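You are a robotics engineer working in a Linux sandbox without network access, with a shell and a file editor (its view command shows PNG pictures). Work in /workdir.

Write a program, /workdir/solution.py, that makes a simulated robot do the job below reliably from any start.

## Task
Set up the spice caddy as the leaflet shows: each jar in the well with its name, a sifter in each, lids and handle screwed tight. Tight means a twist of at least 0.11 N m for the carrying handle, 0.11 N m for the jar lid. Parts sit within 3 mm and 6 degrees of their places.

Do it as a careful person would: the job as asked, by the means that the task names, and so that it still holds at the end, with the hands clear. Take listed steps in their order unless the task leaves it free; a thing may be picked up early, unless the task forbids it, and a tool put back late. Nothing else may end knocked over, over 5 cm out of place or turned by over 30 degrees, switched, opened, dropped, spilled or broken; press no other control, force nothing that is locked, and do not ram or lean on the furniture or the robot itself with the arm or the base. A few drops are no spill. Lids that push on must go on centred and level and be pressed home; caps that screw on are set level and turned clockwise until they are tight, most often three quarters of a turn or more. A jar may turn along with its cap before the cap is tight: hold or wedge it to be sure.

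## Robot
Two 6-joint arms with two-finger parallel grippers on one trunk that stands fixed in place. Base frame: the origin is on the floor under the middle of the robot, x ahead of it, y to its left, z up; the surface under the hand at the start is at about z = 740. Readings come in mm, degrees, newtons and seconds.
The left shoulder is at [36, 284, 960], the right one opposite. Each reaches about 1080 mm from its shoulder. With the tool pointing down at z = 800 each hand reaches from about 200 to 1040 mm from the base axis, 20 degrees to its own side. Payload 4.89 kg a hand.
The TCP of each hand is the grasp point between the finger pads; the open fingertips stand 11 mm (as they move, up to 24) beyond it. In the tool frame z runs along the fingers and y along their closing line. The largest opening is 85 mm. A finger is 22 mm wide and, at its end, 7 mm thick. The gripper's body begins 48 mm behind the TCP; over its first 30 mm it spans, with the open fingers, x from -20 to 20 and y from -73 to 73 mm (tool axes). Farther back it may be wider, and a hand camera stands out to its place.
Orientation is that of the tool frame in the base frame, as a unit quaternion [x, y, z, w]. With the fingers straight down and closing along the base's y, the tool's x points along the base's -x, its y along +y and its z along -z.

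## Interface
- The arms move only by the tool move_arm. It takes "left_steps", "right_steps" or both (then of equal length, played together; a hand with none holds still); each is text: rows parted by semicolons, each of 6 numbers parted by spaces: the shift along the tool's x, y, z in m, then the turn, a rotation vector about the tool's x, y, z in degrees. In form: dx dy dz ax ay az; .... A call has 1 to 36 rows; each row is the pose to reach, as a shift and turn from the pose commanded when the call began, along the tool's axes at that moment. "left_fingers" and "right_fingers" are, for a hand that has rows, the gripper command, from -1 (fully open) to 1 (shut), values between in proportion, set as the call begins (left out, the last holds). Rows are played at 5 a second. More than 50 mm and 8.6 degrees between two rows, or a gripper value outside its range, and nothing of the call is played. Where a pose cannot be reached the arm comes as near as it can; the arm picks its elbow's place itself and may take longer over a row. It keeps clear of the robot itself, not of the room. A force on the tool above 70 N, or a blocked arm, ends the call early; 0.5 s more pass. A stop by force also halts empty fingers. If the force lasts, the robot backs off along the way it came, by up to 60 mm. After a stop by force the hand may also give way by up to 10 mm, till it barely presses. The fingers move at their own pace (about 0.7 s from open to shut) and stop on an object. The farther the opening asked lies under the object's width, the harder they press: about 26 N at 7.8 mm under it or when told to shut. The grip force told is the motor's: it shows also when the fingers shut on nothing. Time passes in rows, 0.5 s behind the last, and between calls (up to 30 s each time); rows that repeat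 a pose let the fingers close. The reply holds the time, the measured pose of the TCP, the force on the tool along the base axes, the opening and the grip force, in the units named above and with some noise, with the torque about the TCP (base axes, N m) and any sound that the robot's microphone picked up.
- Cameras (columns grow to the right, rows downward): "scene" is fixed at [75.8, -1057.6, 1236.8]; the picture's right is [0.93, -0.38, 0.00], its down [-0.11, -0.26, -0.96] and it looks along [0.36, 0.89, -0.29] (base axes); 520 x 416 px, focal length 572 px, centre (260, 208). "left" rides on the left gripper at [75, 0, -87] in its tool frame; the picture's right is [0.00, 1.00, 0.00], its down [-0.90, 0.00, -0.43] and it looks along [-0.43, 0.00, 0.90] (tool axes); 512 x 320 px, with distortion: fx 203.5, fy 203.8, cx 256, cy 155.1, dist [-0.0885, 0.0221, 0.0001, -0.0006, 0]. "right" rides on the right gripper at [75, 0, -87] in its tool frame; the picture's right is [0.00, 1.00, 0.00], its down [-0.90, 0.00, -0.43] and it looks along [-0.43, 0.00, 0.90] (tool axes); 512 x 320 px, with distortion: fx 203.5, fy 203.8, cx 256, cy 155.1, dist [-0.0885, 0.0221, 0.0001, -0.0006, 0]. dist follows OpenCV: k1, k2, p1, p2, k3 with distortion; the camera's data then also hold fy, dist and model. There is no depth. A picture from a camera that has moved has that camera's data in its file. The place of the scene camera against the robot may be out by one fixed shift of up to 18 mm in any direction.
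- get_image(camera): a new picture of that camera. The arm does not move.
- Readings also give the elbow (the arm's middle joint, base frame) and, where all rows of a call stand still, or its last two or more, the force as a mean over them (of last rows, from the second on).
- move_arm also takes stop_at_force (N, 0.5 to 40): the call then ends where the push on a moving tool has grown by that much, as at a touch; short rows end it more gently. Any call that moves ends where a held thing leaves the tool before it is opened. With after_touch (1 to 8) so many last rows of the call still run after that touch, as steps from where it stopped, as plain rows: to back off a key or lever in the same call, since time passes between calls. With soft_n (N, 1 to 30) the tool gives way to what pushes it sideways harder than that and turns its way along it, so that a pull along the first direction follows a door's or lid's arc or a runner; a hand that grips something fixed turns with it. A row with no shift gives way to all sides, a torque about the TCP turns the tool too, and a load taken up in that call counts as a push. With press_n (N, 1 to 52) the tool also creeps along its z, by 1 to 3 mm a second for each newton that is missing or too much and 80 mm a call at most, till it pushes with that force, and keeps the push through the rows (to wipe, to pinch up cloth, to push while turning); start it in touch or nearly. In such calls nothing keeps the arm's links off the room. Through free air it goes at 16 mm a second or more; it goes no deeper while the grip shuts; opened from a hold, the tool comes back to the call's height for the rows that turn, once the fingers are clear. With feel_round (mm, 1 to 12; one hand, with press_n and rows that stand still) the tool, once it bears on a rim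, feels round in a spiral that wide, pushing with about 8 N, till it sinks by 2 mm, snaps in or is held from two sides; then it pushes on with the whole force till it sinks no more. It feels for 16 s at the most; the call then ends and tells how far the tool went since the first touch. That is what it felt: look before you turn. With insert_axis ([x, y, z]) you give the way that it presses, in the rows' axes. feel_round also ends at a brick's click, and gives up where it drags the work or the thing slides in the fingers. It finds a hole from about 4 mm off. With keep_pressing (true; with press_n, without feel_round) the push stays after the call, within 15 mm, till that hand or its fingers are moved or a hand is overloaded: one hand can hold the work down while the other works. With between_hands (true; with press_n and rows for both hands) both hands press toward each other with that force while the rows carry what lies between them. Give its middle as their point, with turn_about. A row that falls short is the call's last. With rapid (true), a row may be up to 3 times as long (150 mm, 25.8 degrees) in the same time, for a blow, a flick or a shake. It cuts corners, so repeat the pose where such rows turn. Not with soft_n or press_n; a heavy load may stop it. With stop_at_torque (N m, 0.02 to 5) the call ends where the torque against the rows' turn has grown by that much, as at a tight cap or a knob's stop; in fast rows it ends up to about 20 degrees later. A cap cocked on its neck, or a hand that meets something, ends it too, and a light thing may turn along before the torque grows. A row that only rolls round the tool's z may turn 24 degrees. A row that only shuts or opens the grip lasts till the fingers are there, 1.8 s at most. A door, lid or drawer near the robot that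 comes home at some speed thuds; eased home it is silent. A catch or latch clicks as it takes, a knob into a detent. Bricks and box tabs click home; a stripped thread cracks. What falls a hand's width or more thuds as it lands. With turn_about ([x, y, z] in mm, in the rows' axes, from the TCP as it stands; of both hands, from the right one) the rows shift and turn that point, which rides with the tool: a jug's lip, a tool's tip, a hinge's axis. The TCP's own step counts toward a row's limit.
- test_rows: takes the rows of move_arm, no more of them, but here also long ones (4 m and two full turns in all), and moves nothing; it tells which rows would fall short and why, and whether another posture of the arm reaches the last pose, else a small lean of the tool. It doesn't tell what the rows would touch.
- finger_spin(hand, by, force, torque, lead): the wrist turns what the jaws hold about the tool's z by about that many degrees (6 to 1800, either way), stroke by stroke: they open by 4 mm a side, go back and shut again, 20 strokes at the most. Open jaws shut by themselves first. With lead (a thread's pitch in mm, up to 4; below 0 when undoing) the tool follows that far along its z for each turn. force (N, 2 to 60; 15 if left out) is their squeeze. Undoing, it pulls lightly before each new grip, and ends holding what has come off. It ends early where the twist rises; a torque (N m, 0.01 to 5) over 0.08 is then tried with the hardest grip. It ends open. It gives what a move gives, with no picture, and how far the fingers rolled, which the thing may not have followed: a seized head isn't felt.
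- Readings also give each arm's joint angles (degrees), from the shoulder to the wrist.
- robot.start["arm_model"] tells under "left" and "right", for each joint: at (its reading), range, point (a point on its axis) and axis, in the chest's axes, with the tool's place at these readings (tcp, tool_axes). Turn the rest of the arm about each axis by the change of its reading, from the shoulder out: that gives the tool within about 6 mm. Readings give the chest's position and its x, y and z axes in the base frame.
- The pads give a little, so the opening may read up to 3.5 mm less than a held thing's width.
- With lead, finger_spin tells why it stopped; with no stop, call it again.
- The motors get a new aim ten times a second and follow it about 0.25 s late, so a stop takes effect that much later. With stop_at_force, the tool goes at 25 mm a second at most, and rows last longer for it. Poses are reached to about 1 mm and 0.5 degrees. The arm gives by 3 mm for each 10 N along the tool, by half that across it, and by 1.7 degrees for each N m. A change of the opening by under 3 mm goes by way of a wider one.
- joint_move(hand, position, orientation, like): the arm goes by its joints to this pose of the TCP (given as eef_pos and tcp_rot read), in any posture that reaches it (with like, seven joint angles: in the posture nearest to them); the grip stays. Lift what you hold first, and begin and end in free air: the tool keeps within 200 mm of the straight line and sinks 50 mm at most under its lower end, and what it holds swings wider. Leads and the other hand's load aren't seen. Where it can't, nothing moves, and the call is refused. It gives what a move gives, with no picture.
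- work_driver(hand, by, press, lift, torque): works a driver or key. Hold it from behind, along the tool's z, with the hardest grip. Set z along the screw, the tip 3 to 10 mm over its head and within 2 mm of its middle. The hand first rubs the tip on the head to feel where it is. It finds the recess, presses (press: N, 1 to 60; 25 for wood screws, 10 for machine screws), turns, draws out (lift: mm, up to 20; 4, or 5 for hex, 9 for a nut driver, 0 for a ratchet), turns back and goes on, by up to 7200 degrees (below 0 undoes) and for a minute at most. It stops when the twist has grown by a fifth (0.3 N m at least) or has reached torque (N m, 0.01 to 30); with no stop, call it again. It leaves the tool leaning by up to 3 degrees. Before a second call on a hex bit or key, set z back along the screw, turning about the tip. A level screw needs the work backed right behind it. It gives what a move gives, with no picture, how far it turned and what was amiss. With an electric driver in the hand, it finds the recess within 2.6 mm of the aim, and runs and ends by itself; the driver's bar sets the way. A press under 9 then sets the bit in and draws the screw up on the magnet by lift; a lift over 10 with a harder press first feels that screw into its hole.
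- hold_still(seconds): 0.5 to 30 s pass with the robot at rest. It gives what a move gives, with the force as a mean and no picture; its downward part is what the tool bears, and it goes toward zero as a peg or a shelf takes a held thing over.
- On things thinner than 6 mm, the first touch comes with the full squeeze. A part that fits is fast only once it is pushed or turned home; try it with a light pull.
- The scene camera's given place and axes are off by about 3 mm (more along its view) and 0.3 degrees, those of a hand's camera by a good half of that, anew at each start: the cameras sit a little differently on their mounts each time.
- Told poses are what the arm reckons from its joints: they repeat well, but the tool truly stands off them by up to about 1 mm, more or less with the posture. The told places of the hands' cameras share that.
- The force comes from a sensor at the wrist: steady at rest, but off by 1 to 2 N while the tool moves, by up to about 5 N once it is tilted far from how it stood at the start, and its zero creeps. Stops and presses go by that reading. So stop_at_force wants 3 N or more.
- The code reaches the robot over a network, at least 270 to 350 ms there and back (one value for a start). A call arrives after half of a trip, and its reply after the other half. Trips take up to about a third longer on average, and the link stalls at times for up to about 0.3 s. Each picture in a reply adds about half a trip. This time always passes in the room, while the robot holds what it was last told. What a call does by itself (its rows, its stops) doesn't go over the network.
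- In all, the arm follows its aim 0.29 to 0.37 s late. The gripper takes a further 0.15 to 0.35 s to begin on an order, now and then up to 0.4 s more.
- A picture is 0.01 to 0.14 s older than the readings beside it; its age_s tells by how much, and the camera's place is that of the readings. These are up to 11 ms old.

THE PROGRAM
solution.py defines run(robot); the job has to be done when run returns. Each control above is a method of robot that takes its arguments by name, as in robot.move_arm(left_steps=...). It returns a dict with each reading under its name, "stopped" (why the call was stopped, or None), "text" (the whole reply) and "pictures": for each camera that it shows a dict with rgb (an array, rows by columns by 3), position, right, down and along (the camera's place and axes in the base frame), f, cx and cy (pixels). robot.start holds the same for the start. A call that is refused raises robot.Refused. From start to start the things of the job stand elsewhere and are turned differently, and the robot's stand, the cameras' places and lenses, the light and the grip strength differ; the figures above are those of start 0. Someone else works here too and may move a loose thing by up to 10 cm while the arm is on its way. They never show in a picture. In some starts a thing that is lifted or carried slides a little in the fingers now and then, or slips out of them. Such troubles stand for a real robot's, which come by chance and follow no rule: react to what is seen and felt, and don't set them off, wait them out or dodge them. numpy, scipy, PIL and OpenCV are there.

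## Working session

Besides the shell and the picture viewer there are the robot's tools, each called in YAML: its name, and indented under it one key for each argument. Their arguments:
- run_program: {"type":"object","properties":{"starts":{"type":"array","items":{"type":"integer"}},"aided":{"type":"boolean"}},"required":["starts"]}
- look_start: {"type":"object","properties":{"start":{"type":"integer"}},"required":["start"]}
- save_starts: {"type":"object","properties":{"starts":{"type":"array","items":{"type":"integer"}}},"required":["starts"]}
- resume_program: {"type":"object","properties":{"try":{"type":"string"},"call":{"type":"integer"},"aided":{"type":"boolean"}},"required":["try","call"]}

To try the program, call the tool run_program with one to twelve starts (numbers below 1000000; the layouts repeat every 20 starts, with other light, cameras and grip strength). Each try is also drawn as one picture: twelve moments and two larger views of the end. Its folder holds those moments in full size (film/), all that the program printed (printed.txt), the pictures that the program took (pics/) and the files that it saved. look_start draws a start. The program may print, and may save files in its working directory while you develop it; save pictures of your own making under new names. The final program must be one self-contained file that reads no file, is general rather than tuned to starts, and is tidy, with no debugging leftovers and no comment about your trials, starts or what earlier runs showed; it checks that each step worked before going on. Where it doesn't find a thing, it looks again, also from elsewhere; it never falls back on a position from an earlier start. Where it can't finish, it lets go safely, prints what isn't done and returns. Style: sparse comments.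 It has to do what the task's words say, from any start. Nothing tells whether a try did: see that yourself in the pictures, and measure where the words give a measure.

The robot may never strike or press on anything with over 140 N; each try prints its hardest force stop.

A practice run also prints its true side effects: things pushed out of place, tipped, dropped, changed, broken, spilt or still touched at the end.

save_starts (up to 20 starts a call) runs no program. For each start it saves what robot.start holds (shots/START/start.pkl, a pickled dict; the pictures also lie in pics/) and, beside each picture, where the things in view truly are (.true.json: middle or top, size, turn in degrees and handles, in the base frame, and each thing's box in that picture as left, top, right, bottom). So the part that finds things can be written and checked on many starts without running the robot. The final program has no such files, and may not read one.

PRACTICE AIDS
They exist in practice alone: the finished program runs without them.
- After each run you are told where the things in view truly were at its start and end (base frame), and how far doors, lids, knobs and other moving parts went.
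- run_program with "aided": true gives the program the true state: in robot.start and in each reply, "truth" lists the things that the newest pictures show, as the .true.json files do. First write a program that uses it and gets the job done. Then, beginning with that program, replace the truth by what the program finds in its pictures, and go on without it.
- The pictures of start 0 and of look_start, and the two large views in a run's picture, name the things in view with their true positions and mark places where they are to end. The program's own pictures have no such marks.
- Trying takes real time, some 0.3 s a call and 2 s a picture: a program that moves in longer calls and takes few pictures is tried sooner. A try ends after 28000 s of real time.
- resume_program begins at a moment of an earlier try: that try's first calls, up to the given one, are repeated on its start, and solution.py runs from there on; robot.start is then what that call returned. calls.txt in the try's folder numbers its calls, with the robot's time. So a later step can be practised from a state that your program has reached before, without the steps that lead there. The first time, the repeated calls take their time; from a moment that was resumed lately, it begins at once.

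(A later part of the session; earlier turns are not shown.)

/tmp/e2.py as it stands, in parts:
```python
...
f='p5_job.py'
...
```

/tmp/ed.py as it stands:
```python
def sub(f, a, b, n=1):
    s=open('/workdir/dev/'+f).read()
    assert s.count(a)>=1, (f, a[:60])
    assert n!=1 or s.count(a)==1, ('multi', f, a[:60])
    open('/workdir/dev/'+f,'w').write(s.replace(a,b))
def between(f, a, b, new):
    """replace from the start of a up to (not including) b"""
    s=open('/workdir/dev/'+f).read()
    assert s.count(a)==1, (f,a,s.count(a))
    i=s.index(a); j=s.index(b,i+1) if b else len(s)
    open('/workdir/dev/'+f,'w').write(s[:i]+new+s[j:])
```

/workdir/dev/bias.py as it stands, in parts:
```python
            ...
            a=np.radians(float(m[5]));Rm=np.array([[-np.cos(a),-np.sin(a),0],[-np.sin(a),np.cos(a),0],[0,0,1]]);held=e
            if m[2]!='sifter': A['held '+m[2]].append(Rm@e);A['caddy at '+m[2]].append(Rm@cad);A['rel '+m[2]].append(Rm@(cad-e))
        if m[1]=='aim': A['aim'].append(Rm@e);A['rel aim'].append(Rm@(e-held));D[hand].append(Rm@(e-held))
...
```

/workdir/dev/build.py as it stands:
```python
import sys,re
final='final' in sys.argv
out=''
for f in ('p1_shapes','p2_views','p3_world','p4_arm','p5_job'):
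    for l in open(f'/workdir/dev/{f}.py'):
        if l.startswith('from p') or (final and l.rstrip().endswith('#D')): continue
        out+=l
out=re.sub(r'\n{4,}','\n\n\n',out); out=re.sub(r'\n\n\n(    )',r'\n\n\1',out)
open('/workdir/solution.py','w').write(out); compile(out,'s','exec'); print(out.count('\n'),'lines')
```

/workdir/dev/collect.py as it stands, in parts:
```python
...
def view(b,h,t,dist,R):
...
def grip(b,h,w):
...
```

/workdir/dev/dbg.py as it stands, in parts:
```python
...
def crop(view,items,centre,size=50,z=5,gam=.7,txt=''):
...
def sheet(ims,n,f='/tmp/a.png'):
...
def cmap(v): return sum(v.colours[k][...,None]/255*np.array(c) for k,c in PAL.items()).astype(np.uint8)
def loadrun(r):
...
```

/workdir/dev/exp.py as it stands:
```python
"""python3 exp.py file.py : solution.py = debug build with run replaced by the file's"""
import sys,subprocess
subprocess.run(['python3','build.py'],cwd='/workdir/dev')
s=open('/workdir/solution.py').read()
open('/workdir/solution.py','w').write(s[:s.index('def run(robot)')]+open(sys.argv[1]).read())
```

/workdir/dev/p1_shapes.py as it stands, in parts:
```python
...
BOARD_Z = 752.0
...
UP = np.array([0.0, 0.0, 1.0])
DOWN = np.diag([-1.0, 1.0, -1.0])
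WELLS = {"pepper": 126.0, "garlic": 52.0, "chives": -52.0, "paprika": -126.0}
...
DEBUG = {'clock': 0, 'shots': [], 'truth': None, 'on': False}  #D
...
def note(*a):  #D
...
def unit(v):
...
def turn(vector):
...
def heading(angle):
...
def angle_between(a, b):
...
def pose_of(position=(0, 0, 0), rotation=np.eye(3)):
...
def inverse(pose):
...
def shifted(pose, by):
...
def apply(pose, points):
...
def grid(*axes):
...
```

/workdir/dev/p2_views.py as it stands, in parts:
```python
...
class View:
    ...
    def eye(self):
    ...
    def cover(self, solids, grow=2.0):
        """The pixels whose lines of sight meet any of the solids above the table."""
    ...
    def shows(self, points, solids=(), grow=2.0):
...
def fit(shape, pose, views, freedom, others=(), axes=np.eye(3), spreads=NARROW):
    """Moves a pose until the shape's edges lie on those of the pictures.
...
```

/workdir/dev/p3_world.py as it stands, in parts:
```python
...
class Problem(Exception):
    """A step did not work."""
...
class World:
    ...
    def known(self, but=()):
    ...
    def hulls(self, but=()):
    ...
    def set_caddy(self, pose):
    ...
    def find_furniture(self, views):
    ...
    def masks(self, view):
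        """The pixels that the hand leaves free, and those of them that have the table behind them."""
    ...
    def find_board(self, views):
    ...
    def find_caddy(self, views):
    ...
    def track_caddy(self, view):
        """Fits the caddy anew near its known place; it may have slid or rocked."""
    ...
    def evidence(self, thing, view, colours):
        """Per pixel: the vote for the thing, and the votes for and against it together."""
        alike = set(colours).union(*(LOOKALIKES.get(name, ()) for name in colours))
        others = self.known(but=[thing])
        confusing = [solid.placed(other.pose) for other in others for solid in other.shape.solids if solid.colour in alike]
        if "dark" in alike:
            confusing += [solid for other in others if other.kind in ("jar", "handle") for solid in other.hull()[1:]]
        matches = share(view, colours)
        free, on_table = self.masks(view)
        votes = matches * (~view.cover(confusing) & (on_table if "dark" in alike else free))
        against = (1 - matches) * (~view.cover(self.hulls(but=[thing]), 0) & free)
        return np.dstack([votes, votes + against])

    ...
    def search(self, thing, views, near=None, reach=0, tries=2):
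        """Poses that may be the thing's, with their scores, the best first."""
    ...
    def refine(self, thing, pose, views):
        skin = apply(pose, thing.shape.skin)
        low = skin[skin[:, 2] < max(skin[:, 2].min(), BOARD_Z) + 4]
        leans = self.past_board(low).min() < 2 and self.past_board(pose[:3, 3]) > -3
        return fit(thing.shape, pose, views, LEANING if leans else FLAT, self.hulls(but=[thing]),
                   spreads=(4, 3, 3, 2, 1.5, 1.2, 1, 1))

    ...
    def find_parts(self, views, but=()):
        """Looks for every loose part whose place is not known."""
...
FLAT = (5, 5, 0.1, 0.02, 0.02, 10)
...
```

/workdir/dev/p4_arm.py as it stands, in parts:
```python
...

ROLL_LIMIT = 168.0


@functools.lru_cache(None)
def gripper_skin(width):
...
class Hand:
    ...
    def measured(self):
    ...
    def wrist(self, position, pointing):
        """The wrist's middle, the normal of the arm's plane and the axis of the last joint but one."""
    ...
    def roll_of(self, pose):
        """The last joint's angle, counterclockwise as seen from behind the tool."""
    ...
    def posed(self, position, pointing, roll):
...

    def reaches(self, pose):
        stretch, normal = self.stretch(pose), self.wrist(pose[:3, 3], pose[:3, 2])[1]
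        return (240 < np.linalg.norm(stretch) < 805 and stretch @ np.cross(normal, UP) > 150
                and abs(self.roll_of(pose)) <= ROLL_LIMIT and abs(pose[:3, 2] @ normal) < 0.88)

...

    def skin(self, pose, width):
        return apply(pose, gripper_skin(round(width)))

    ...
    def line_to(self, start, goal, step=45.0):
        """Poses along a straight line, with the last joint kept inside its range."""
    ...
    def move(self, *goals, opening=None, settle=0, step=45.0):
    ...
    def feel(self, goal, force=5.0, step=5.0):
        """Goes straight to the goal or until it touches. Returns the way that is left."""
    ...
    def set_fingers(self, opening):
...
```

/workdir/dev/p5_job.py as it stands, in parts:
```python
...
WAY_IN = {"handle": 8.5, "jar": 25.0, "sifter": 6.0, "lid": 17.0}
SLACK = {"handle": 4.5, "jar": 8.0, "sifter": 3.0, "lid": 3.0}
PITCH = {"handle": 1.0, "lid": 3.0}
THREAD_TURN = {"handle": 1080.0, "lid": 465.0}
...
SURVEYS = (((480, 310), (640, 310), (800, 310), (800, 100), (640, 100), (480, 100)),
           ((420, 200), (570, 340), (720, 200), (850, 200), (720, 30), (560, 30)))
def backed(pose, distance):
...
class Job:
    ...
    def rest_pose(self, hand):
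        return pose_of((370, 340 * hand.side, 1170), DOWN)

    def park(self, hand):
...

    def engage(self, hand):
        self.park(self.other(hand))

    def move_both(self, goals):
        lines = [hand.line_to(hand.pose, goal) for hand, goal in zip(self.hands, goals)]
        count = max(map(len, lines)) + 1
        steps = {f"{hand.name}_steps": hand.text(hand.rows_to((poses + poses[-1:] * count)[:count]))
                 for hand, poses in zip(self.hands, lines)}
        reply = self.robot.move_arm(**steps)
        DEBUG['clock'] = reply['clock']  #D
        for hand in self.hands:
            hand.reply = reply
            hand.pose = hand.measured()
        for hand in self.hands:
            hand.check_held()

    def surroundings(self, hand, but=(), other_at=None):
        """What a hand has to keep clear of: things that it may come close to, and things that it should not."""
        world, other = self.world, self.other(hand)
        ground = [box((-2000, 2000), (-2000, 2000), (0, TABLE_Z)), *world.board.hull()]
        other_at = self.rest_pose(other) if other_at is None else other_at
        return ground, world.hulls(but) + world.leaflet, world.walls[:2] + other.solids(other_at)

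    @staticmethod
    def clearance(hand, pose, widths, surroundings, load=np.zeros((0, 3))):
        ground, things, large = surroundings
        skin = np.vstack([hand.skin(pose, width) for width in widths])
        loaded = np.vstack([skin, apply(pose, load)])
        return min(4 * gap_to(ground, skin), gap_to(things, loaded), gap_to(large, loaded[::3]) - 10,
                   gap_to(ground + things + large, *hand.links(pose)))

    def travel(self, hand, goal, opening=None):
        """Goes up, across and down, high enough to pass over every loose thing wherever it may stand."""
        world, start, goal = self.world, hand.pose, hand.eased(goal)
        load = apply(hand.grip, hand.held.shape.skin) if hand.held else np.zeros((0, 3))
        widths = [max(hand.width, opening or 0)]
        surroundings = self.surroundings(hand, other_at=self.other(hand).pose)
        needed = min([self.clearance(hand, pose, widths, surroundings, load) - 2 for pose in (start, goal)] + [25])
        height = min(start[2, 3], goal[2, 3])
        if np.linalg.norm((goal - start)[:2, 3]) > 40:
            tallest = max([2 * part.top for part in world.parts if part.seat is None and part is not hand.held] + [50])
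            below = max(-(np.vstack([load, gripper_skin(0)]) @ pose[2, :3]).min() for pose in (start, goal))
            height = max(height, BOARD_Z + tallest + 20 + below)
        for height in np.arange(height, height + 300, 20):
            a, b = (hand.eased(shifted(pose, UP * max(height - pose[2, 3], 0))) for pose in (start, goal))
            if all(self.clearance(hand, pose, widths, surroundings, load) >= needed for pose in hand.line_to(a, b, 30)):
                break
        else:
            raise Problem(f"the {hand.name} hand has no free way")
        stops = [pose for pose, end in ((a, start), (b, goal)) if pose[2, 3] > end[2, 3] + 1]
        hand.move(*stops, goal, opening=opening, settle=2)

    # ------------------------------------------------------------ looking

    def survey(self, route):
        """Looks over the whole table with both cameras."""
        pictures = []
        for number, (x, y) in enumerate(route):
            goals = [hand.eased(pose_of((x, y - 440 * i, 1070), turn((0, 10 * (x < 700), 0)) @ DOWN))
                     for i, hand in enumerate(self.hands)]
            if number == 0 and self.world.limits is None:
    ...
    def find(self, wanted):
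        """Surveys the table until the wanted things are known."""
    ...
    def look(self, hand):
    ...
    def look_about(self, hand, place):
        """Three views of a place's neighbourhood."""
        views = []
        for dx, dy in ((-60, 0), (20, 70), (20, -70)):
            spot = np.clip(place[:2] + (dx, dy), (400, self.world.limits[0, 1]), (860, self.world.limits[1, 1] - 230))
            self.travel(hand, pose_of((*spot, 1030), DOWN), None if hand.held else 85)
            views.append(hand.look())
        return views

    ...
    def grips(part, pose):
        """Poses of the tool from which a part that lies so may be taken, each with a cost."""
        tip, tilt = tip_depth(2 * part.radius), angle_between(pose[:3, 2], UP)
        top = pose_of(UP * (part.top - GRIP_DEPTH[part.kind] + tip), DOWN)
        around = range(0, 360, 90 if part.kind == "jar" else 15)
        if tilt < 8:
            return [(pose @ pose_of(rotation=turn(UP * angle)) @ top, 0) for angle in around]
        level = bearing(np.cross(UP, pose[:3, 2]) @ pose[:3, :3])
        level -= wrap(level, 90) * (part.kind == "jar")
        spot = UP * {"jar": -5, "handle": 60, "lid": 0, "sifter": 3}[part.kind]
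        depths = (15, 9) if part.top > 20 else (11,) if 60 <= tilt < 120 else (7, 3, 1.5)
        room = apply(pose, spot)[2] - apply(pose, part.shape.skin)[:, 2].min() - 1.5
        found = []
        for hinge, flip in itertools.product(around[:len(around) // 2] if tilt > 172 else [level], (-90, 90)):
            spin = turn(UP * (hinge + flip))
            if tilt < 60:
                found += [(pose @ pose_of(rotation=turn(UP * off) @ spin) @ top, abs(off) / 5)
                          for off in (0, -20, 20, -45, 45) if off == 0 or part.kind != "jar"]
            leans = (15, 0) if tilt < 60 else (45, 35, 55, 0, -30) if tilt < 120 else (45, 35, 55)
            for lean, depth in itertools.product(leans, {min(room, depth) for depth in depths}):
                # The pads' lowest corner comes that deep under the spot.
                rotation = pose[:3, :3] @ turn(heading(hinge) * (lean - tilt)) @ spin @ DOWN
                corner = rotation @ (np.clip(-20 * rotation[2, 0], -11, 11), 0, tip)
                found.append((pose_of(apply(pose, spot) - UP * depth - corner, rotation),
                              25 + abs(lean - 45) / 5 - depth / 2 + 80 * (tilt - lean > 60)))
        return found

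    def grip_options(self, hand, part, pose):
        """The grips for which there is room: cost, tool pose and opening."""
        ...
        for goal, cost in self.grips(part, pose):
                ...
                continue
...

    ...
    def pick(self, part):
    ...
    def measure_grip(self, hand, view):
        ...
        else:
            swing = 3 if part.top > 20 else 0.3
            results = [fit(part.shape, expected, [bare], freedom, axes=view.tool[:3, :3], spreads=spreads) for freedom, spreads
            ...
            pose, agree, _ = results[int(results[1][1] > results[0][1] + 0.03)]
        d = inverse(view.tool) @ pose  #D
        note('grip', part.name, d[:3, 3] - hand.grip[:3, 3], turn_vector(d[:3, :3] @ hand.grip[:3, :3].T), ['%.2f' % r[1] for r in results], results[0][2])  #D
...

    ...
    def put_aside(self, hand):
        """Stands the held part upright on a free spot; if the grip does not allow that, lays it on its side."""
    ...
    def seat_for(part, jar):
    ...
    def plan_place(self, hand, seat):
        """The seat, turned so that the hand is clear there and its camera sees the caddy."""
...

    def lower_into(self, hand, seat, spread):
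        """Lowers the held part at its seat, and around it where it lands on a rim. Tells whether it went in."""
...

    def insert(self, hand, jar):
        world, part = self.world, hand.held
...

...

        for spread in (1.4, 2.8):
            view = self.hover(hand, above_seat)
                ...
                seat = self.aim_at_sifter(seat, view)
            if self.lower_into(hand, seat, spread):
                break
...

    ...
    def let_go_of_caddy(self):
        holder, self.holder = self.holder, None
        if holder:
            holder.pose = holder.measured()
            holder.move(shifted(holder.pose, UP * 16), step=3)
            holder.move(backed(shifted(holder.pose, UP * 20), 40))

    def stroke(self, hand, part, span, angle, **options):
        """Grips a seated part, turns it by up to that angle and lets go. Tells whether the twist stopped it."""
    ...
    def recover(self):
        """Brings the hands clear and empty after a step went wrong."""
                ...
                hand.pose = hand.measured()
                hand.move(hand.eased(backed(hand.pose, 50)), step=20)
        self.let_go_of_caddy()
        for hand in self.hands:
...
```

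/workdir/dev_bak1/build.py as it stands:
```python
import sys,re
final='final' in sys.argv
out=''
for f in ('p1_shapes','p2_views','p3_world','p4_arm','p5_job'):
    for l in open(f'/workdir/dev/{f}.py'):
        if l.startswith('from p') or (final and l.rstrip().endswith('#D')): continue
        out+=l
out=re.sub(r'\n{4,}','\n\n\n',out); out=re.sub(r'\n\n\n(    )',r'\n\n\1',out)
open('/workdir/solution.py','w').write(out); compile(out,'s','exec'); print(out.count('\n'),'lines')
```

View /tmp/a.png

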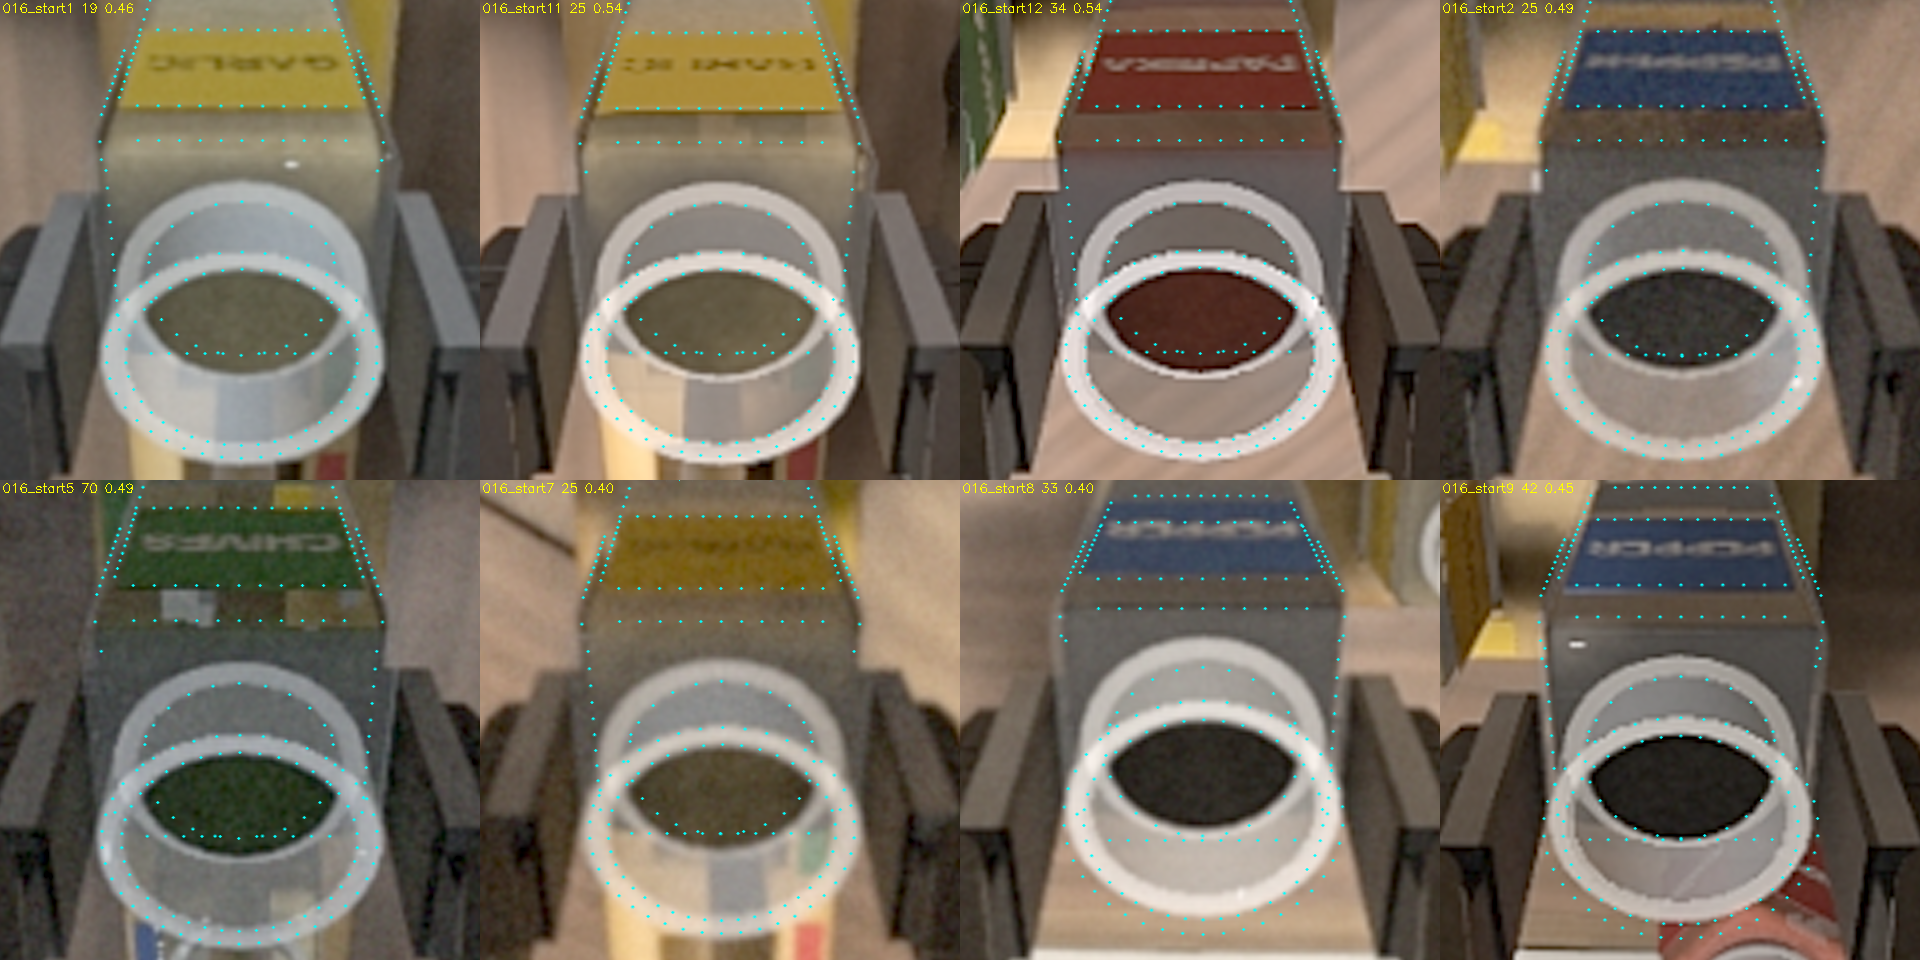

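```bash
cd /workdir/dev; cat > /tmp/h.py <<'E'
import sys; sys.path.insert(0,"/workdir/dev")
from dbg import *
V=loadrun('016_start7')
c=np.array([922,-220,762.])
w=World();w.find_furniture(V[:12]);w.find_board(V[:12]);w.find_caddy(V[:12])
p3_world.VERBOSE=True
print(w.search(w.jars[3],V[:12])[:1]); print(w.leaflet[0].pose, [t for t in V[5].p['truth'] if 'leaf' in t['name']])
p3_world.VERBOSE=False
w.find_parts(V[:12]);pickle.dump(w,open('/tmp/w7.pkl','wb'))
W=[v for v in V if v.shows(c[None])[0] and np.linalg.norm(v.eye-c)<560]
ims=[]
for v in W[:4]:
    ims.append(crop(v,[],c,75,3,txt=f'{v.n} {v.eye.round()}'))
for v in W[:4]:
    u=copy.copy(v);u.image=(cmap(v)[...,::-1]*(0.5+0.5*w.masks(v)[1][...,None])).astype(np.float32);ims.append(crop(u,[],c,75,3))
sheet(ims,4)
E
python3 /tmp/h.py && echo ok
```

```text
     paprika jar [ 896.21 -226.18  790.00] [0.00 0.00 1.00] 0.73 0.17 1488
     paprika jar [ 922.16 -219.07  761.99] [ 0.95  0.30 -0.00] 0.74 0.36 1278
     paprika jar [ 905.68 -223.77  761.99] [-0.96 -0.29  0.00] 0.75 0.24 1455
     paprika jar [637.90 124.75 802.00] [0.00 0.00 1.00] 0.20 0.16 873
     paprika jar [628.14 132.56 801.99] [-0.00 -0.00  1.00] 0.24 0.19 810
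     paprika jar [642.61 123.59 774.00] [0.84 0.55 0.00] 0.18 0.17 608
[(np.float64(0.13883053369176382), array([[  -0.00,   -0.30,    0.95,  922.16],
       [   0.00,    0.95,    0.30, -219.07],
       [  -1.00,    0.00,   -0.00,  761.99],
       [   0.00,    0.00,    0.00,    1.00]]))]
[[  0.87   0.00   0.50 952.99]
 [  0.00   1.00   0.00  30.00]
 [ -0.50   0.00   0.87 865.87]
 [  0.00   0.00   0.00   1.00]] [{'name': 'spice caddy leaflet', 'centre': [961.0, 28.0, 873.0], 'size': [420.0, 193.0, 265.0], 'yaw': -90.0, 'tilt': 0, 'foot_top_z': [740.0, 1005.0]}]
ok
```

View /tmp/a.png

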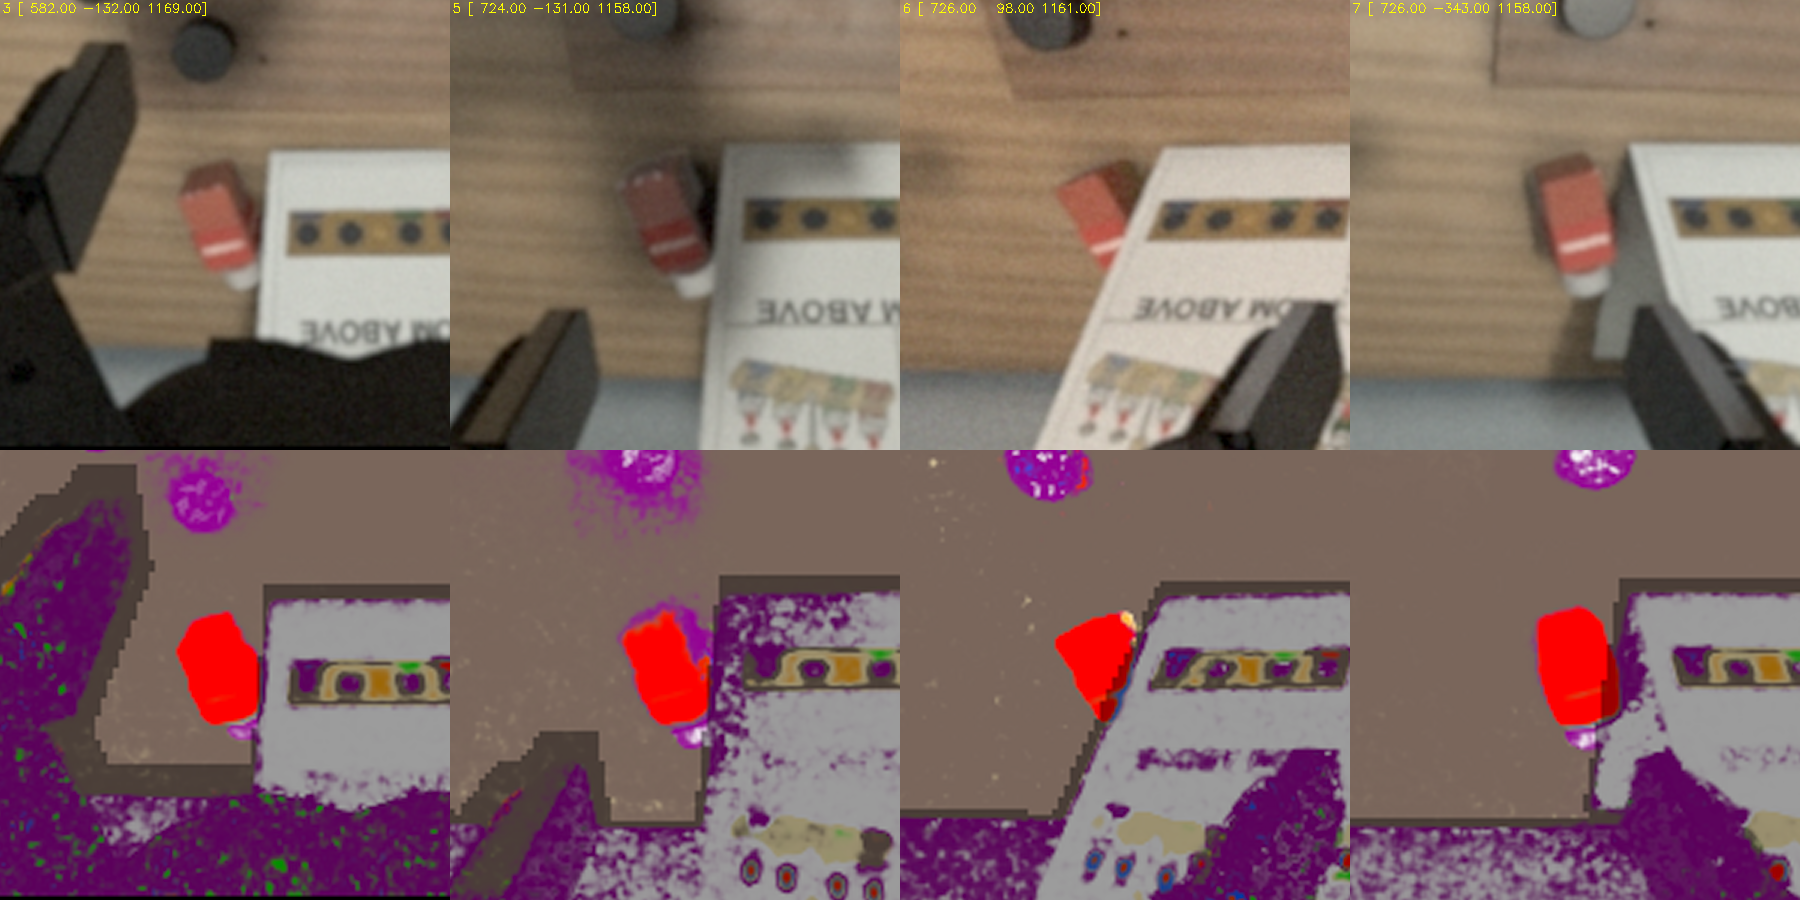

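```bash
cd /workdir/dev; sed -i "s/if m\[2\]!='sifter': A/if 1: A/" bias.py; python3 bias.py '016*' | grep sifter; cat > /tmp/e.py <<'E'
import sys; sys.path.insert(0,"/workdir/dev")
from ed import *
# arm
between('p4_arm.py','    def reaches(self, pose):','    def skin(self, pose, width):','''    @staticmethod
    def upper_arm(stretch):
        along = np.clip((425 ** 2 - 392 ** 2 + stretch @ stretch) / (2 * np.linalg.norm(stretch)), 0, 425)
        return unit(stretch) * along + unit(UP - unit(stretch) * unit(stretch)[2]) * np.sqrt(425 ** 2 - along ** 2)

    def reaches(self, pose):
        stretch, normal = self.stretch(pose), self.wrist(pose[:3, 3], pose[:3, 2])[1]
        outward, forearm = np.cross(normal, UP), stretch - self.upper_arm(stretch)
        bend = np.arctan2(pose[:3, 2] @ outward, -pose[2, 2]) - np.arctan2(forearm @ outward, -forearm[2])
        return (200 < np.linalg.norm(stretch) < REACH and stretch @ outward > 100 and np.degrees(bend) < 70
                and abs(self.roll_of(pose)) <= ROLL_LIMIT and abs(pose[:3, 2] @ normal) < 0.88)

    def eased(self, pose):
        """The pose, leaning outward if it is too far away."""
        position, pointing = pose[:3, 3], pose[:3, 2]
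        normal = self.wrist(position, pointing)[1]
        leaning = (self.posed(position, turn(-normal * lean) @ pointing, self.roll_of(pose)) for lean in range(0, 40, 3))
        return next((each for each in leaning if np.linalg.norm(self.stretch(each)) < REACH), pose)

    def links(self, pose):
        """Balls that hold the wrist and the forearm: middles and radii."""
        middle, _, axis = self.wrist(pose[:3, 3], pose[:3, 2])
        stretch = self.stretch(pose)
        joints = [middle + 60 * pose[:3, 2], middle, middle - 100 * axis, self.base + stretch,
                  self.base + self.upper_arm(stretch)]
        between = np.vstack([np.linspace(a, b, count)[:-1] for a, b, count in zip(joints, joints[1:], (2, 4, 4, 10))])
        return np.vstack([between, joints[1:]]), np.r_[np.full(len(between), 46.0), 66, 66, 66, 80]

''')
sub('p4_arm.py','ROLL_LIMIT = 168.0\n','ROLL_LIMIT = 168.0\nREACH = 805.0\n')
# world
sub('p3_world.py','(~view.cover(self.hulls(but=[thing]), 0) & free)','(~view.cover(self.hulls(but=[thing]) + self.leaflet[:1], 0) & free)')
sub('p3_world.py','LEANING if leans else FLAT, self.hulls(but=[thing]),','LEANING if leans else FLAT, self.hulls(but=[thing]) + self.leaflet[:1],')
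# job
sub('p5_job.py','(370, 340 * hand.side, 1170)','(360, 370 * hand.side, 1200)')
between('p5_job.py','    def engage(self, hand):','    def move_both','''    def engage(self, hand):
        """Parks the other hand, and this one before it if it is in the way."""
        other = self.other(hand)
        if self.route(other, self.rest_pose(other)) is None:
            self.park(hand)
        self.park(other)

''')
between('p5_job.py','    def travel(self, hand, goal, opening=None):','    # ------------------------------------------------------------ looking','''    def route(self, hand, goal, opening=None):
        """A way up, across and down, high enough to pass over every loose thing wherever it may stand."""
        world, start, goal = self.world, hand.pose, hand.eased(goal)
        load = apply(hand.grip, hand.held.shape.skin) if hand.held else np.zeros((0, 3))
        widths = [max(hand.width, opening or 0)]
        surroundings = self.surroundings(hand, other_at=self.other(hand).pose)
        wanted = min([self.clearance(hand, pose, widths, surroundings, load) - 2 for pose in (start, goal)] + [25])
        lowest, options = min(start[2, 3], goal[2, 3]), []
        if np.linalg.norm((goal - start)[:2, 3]) > 40:
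            tallest = max([2 * part.top for part in world.parts if part.seat is None and part is not hand.held] + [50])
            below = max(-(np.vstack([load, gripper_skin(0)]) @ pose[2, :3]).min() for pose in (start, goal))
            lowest = max(lowest, BOARD_Z + tallest + 20 + below)
        for height in np.arange(lowest, lowest + 300, 20):
            a, b = (hand.eased(shifted(pose, UP * max(height - pose[2, 3], 0))) for pose in (start, goal))
            clear = min(self.clearance(hand, pose, widths, surroundings, load) for pose in hand.line_to(a, b, 30))
            options.append((clear, [pose for pose, end in ((a, start), (b, goal)) if pose[2, 3] > end[2, 3] + 1] + [goal]))
            if clear >= wanted:
                break
        clear, stops = max(options, key=first)
        return stops if clear >= min(wanted, 6) else None

    def travel(self, hand, goal, opening=None):
        stops = self.route(hand, goal, opening)
        if stops is None:
            raise Problem(f"the {hand.name} hand has no free way")
        hand.move(*stops, opening=opening, settle=2)

''')
sub('p5_job.py','''                for hand in self.hands:
                    self.park(hand)
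            self.move_both(goals)''','''                for hand in self.hands:
                    self.engage(hand)
            self.move_both(goals)''')
sub('p5_job.py','pose_of((*spot, 1030), DOWN), None if hand.held else 85)','pose_of((*spot, 1100 if hand.held else 1030), DOWN), None if hand.held else 85)')
between('p5_job.py','        spot = UP * {"jar": -5','    def grip_options','''        spots = {"jar": (2, -30), "handle": (60,), "lid": (0,), "sifter": (3,)}[part.kind]
        depths = {"jar": (10, 7), "handle": (15, 9)}.get(part.kind, (11,) if 60 <= tilt < 120 else (7, 3, 1.5))
        leans = (15, 0) if tilt < 60 else (45, 35, 55, 0, -25, -45) if tilt < 120 else (45, 35, 55)
        lowest, found = apply(pose, part.shape.skin)[:, 2].min() + 1.5, []
        for hinge, flip in itertools.product(around[:len(around) // 2] if tilt > 172 else [level], (-90, 90)):
            spin = turn(UP * (hinge + flip))
            if tilt < 60:
                found += [(pose @ pose_of(rotation=turn(UP * off) @ spin) @ top, abs(off) / 5)
                          for off in (0, -20, 20, -45, 45) if off == 0 or part.kind != "jar"]
            for lean, height in itertools.product(leans, spots):
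                if height != spots[0] and tilt - lean < 80:
                    continue
                spot = apply(pose, UP * height)
                rotation = pose[:3, :3] @ turn(heading(hinge) * (lean - tilt)) @ spin @ DOWN
                corner = rotation @ (np.clip(-20 * rotation[2, 0], -11, 11), 0, tip)
                cost = 25 + abs(lean - 45) / 5 + 80 * (tilt - lean > 60) - 10 * rotation[2, 0] + (spots[0] - height) / 2
                # The pads' lowest corner comes that deep under the spot.
                found += [(pose_of(spot - UP * depth - corner, rotation), cost - depth / 2)
                          for depth in {min(spot[2] - lowest, depth) for depth in depths}]
        return found

''')
between('p5_job.py','''            swing = 3 if part.top > 20 else 0.3''','        d = inverse(view.tool) @ pose','''            axes = view.tool[:3, :3]
            kept = fit(part.shape, expected, [bare], (2, 0.2, 0.5, 0.2, 3 if part.top > 20 else 0.3, 0.2), axes=axes)
            starts = [shifted(view.tool @ pose_of(rotation=turn((0, swing, 0))) @ hand.grip, -slide * UP)
                      for slide in (-3, 0, 3, 6, 9) for swing in (0, -5, 5)]
            moved = max((fit(part.shape, start, [bare], (3, 0.2, 3, 0.2, 4, 0.2), axes=axes) for start in starts), key=second)
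            pose, agree, _ = moved if moved[1] > kept[1] + 0.04 else kept
            results = [kept, moved]  #D
''')
between('p5_job.py','    def lower_into(self','    def insert(self','''    def touch_down(self, hand, aim, seat):
        """Lowers the held part until it touches. Returns how far it stays over its seat."""
        world, resting = self.world, self.world.caddy.pose
        short = hand.feel(shifted(aim, -6 * world.caddy.axis), 4.0, 3.0) - 6
        # A caddy that rests on the board's edge tips under the touch.
        if short < SLACK[hand.held.kind] and world.caddy.tilt > 1.2 and world.track_caddy(hand.look()):
            note('rocked', '%.1f' % short, '%.1f' % ((resting - world.caddy.pose) @ seat)[2, 3])  #D
            short += max(((resting - world.caddy.pose) @ seat)[2, 3] - 1, 0)
            world.set_caddy(resting)
        return short

    def lower_into(self, hand, seat):
        """Tries the likeliest spots for the held part, one after another. Tells whether it went in."""
        kind, axis = hand.held.kind, self.world.caddy.axis
        goal, above = self.world.caddy.pose @ seat @ inverse(hand.grip), axis * (WAY_IN[kind] + 6)
        offsets = grid(np.arange(-4.4, 3.5, 0.2), np.arange(-2.6, 2.7, 0.2), [0])
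        belief = (1 + np.square((offsets[:, :2] - AIM_OFFSET) / AIM_SPREAD).sum(1) / 4) ** -3
        apart = np.linalg.norm(offsets[:, None] - offsets, axis=2)
        enters = 1 / (1 + (apart / PLAY[kind]) ** 6)
        way = shifted(goal, above + 14 * axis)
        for _ in range(12):
            best = (enters @ belief).argmax()
            aim = goal @ pose_of(offsets[best])
            hand.move(way, shifted(aim, above), settle=1, step=25)
            short, way = self.touch_down(hand, aim, seat), shifted(aim, above)
            note('insert', hand.held.name, offsets[best], 'short %.1f' % short)  #D
            if short <= -6:
                break
            if short < SLACK[kind]:
                return True
            belief *= 1 - 0.98 * enters[best]
            if kind == "lid":
                passes_sifter = 1 / (1 + (apart[best] / 1.6) ** 6)
                belief *= 0.2 + (passes_sifter if short < 11 else 1 - passes_sifter)
        hand.move(shifted(way, 20 * axis), step=20)
        return False

''')
sub('p5_job.py','for spread in (1.4, 2.8):','for _ in range(2):')
sub('p5_job.py','self.lower_into(hand, seat, spread)','self.lower_into(hand, seat)')
sub('p5_job.py','PITCH = {','''PLAY = {"handle": 1.2, "jar": 0.7, "sifter": 0.7, "lid": 0.6}
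AIM_OFFSET, AIM_SPREAD = (-0.5, 0.0), (1.0, 0.5)
PITCH = {''')
sub('p5_job.py','''        holder, self.holder = self.holder, None
        if holder:
            holder.pose = holder.measured()
''','''        holder, self.holder = self.holder, None
        if holder:
            turner = self.other(holder)
            if self.route(turner, self.rest_pose(turner)):
                self.park(turner)
            holder.pose = holder.measured()
''')
sub('p5_job.py','''                hand.move(hand.eased(backed(hand.pose, 50)), step=20)
''','''                ways = [hand.eased(backed(shifted(hand.pose, UP * rise), 50 - rise)) for rise in (0, 25, 50)]
                hand.move(next(filter(hand.reaches, ways), ways[-1]), step=20)
''')
E
python3 /tmp/e.py; python3 build.py; cat /tmp/t.py | head -40
```

```text
held sifter 41 [-0.9  0.0 -0.0] [0.9 0.8 0.7]
caddy at sifter 41 [-0.6  0.0  1.8] [1.0 1.0 1.3]
rel sifter 41 [ 0.3 -0.0  1.9] [0.8 0.7 1.5]
1738 lines
import sys; sys.path.insert(0,'/workdir/dev')
from dbg import *
from p5_job import *
import time
class R: start=pickle.load(open('/workdir/shots/0/start.pkl','rb'))
j=Job(R)
for h in j.hands: print(h.roll_of(h.pose),h.links(h.pose)[0][-4:],mismatch(h.posed(h.pose[:3,3],h.pose[:3,2],h.roll_of(h.pose)),h.pose),h.roll_of(pose_of(h.pose[:3,3],turn(UP*60)@DOWN)),h.reaches(j.rest_pose(h)))
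def aside(h,g,p):
    G=j.squared(inverse(g)@p.pose);sw=angle_between(G[:3,2],-UP)
    if sw<5: return ''
    keep=h.pose;h.pose=g;h.held,h.grip,p.pose=p,G,None;t=time.time()
    r='X'
    for tilt in (0,90):
        P=j.free_place(h,tilt)
        if P is not None: r='%d%s'%(tilt,P[:2,3].round().astype(int));break
    h.held=None;h.pose=keep
    return '(%s sw%d->%s %.0fs)'%(p.kind,sw,r,time.time()-t)
for n in [int(a) for a in sys.argv[1:]]:
    w=j.world=pickle.load(open(f'/tmp/w{n}.pkl','rb'));t0=time.time();o=[]
    for p in [w.handle]+w.jars+w.sifters+w.lids:
        if p.pose is None: continue
        try: h,g,op=j.plan_pick(p);o.append(h.name[0]+"%d"%(op-2*p.radius)+aside(h,g,p))
        except Problem as e: print(n,e,p.centre,p.axis)
        p.pose=None
    t1=time.time()
    w.handle.seat=j.seat_for(w.handle,None);w.set_caddy(w.caddy.pose)
    r=[j.plan_hold([w.handle])]
    for a,b,c in zip(w.jars,w.sifters,w.lids):
        for x in (a,b,c): x.seat=j.seat_for(x,a)
    w.set_caddy(w.caddy.pose)
    for L in (w.lids[:2],w.lids[2:]):
        t,P=j.plan_hold(L);o+=[t.name]+[5*len(j.free_rolls(t,l,j.surroundings(t,w.stack_at(l.seat[0,3]),P)))-5 for l in L]
    print(n,*o,'%.1f %.1f'%(t1-t0,time.time()-t1))
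```

```bash
cd /workdir/dev; cat > x_drop.py <<'E'
NM={'handle':'carrying handle','lid':'jar lid','sifter':'sifter insert'}
def run(robot):
    import pickle
    DEBUG['on']=True
    job=Job(robot);w=job.world;rng=np.random.default_rng(int(abs(robot.start['left_eef_pos'][0])*10)+int(robot.start['pictures']['left']['rgb'].sum()%1000))
    cases=[];gone=[]
    def drop(choices,jar):
        for _ in range(4):
            part=min((p for p in choices if p.seat is None and p.pose is not None and p not in gone),key=job.awkwardness)
            hand=job.pick(part)
            if angle_between(hand.grip[:3,2],-UP)<5: break
            job.put_aside(hand)
        lookout = UP * (WAY_IN[part.kind] + {"handle": 25, "jar": 25, "sifter": 45, "lid": 78}[part.kind])
        goal=w.caddy.pose @ shifted(job.plan_place(hand, job.seat_for(part, jar)), lookout) @ inverse(hand.grip)
        stops=job.route(hand,goal)
        poses=[p for a,b in zip((hand.pose,*stops),stops) for p in hand.line_to(a,b,25)]
        k=int(rng.choice([0,0,0,1,2,3,4,6]));poses=poses[:max(len(poses)-k,1)]
        hand.move(*poses)
        hand.held=None;hand.set_fingers(85);gone.append(part)
        at=hand.pose[:3,3].copy();n0=len(DEBUG['shots']);t=None
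        def truth():
            for s in DEBUG['shots'][n0:][::-1]:
                for t in s['truth'] or []:
                    if t['name']==NM.get(part.name,part.name) and not any(p.name==part.name and np.linalg.norm(p.centre-t['centre'])<12 for p in w.known()): return t
        job.look_about(hand,at);t=truth()
        if t and np.linalg.norm((at-t['centre'])[:2])>70: job.look_about(hand,np.array(t['centre']));t=truth()
        note('DROP',part.name,k,'from',apply(inverse(w.caddy.pose),at),'to',t and apply(inverse(w.caddy.pose),t['centre']),t and (t['centre'],t['tilt']))
        cases.append(dict(part=w.parts.index(part),at=at,shots=(n0,len(DEBUG['shots'])),truth=t,caddy=w.caddy.pose,state=[(p.pose,p.seat) for p in w.parts]))
        if t: part.pose=pose_of(t['centre'],turn(UP*t['yaw'])@turn((0,t['tilt'],0)))
    def attempt(f,*a):
        for _ in range(2):
            try: job.in_work=None;return f(*a)
            except (Problem,ValueError,TypeError) as e:
                note('SETBACK',e)
                try: job.recover()
                except Problem as e: note('SETBACK2',e)
    try:
        job.find([w.handle])
        jars=sorted(w.jars,key=lambda j:abs(WELLS[j.spice]))
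        mode=rng.random()
        if mode<.15:
            attempt(drop,[w.handle],None)
        else:
            attempt(job.fit_in,[w.handle]);attempt(job.tighten,[w.handle])
        if mode<.33:
            for j in jars[::-1]: attempt(drop,[j],j)
        else:
            for j in jars: attempt(job.fit_in,[j],j)
            has=[]
            for i in rng.permutation(4)[:2]: attempt(job.fit_in,w.sifters,jars[i]);has.append(jars[i])
            for j in jars:
                if j not in has: attempt(drop,w.sifters,j)
            for j in has*2: attempt(drop,w.lids,j)
        job.survey(SURVEYS[0])
    finally:
        pickle.dump(DEBUG['shots'],open('shots.pkl','wb'));pickle.dump(cases,open('cases.pkl','wb'))
E
python3 /tmp/t.py 7 0 5 10 && python3 exp.py x_drop.py
```

```text
10.086593473027959 [[ 572.90  193.70 1324.30]
 [ 474.41  211.02 1324.30]
 [ 497.62  342.99 1324.30]
 [ 115.63  410.15 1381.26]] 1.5230444949647077e-15 69.97200195219895 True
1.5414089846249752 [[ 608.28 -300.80 1334.50]
 [ 508.32 -298.11 1334.70]
 [ 504.72 -432.06 1334.70]
 [ 115.64 -421.59 1381.37]] 5.854844702678885e-17 61.542782820925304 True
7 r26 l26 l26(jar sw90->90[740 372] 7s) l26 r12(jar sw135->90[ 840 -368] 6s) l26 l26 l26 l26 r26 r26 r26 r26 right 330 80 left 80 330 15.4 2.4Traceback (most recent call last):
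  File "/tmp/t.py", line 19, in <module>
    w=j.world=pickle.load(open(f'/tmp/w{n}.pkl','rb'));t0=time.time();o=[]
                          ~~~~^^^^^^^^^^^^^^^^^^^^^^^
FileNotFoundError: [Errno 2] No such file or directory: '/tmp/w0.pkl'
```

```bash
cd /workdir/dev; python3 exp.py x_drop.py
```

```text
1738 lines
```

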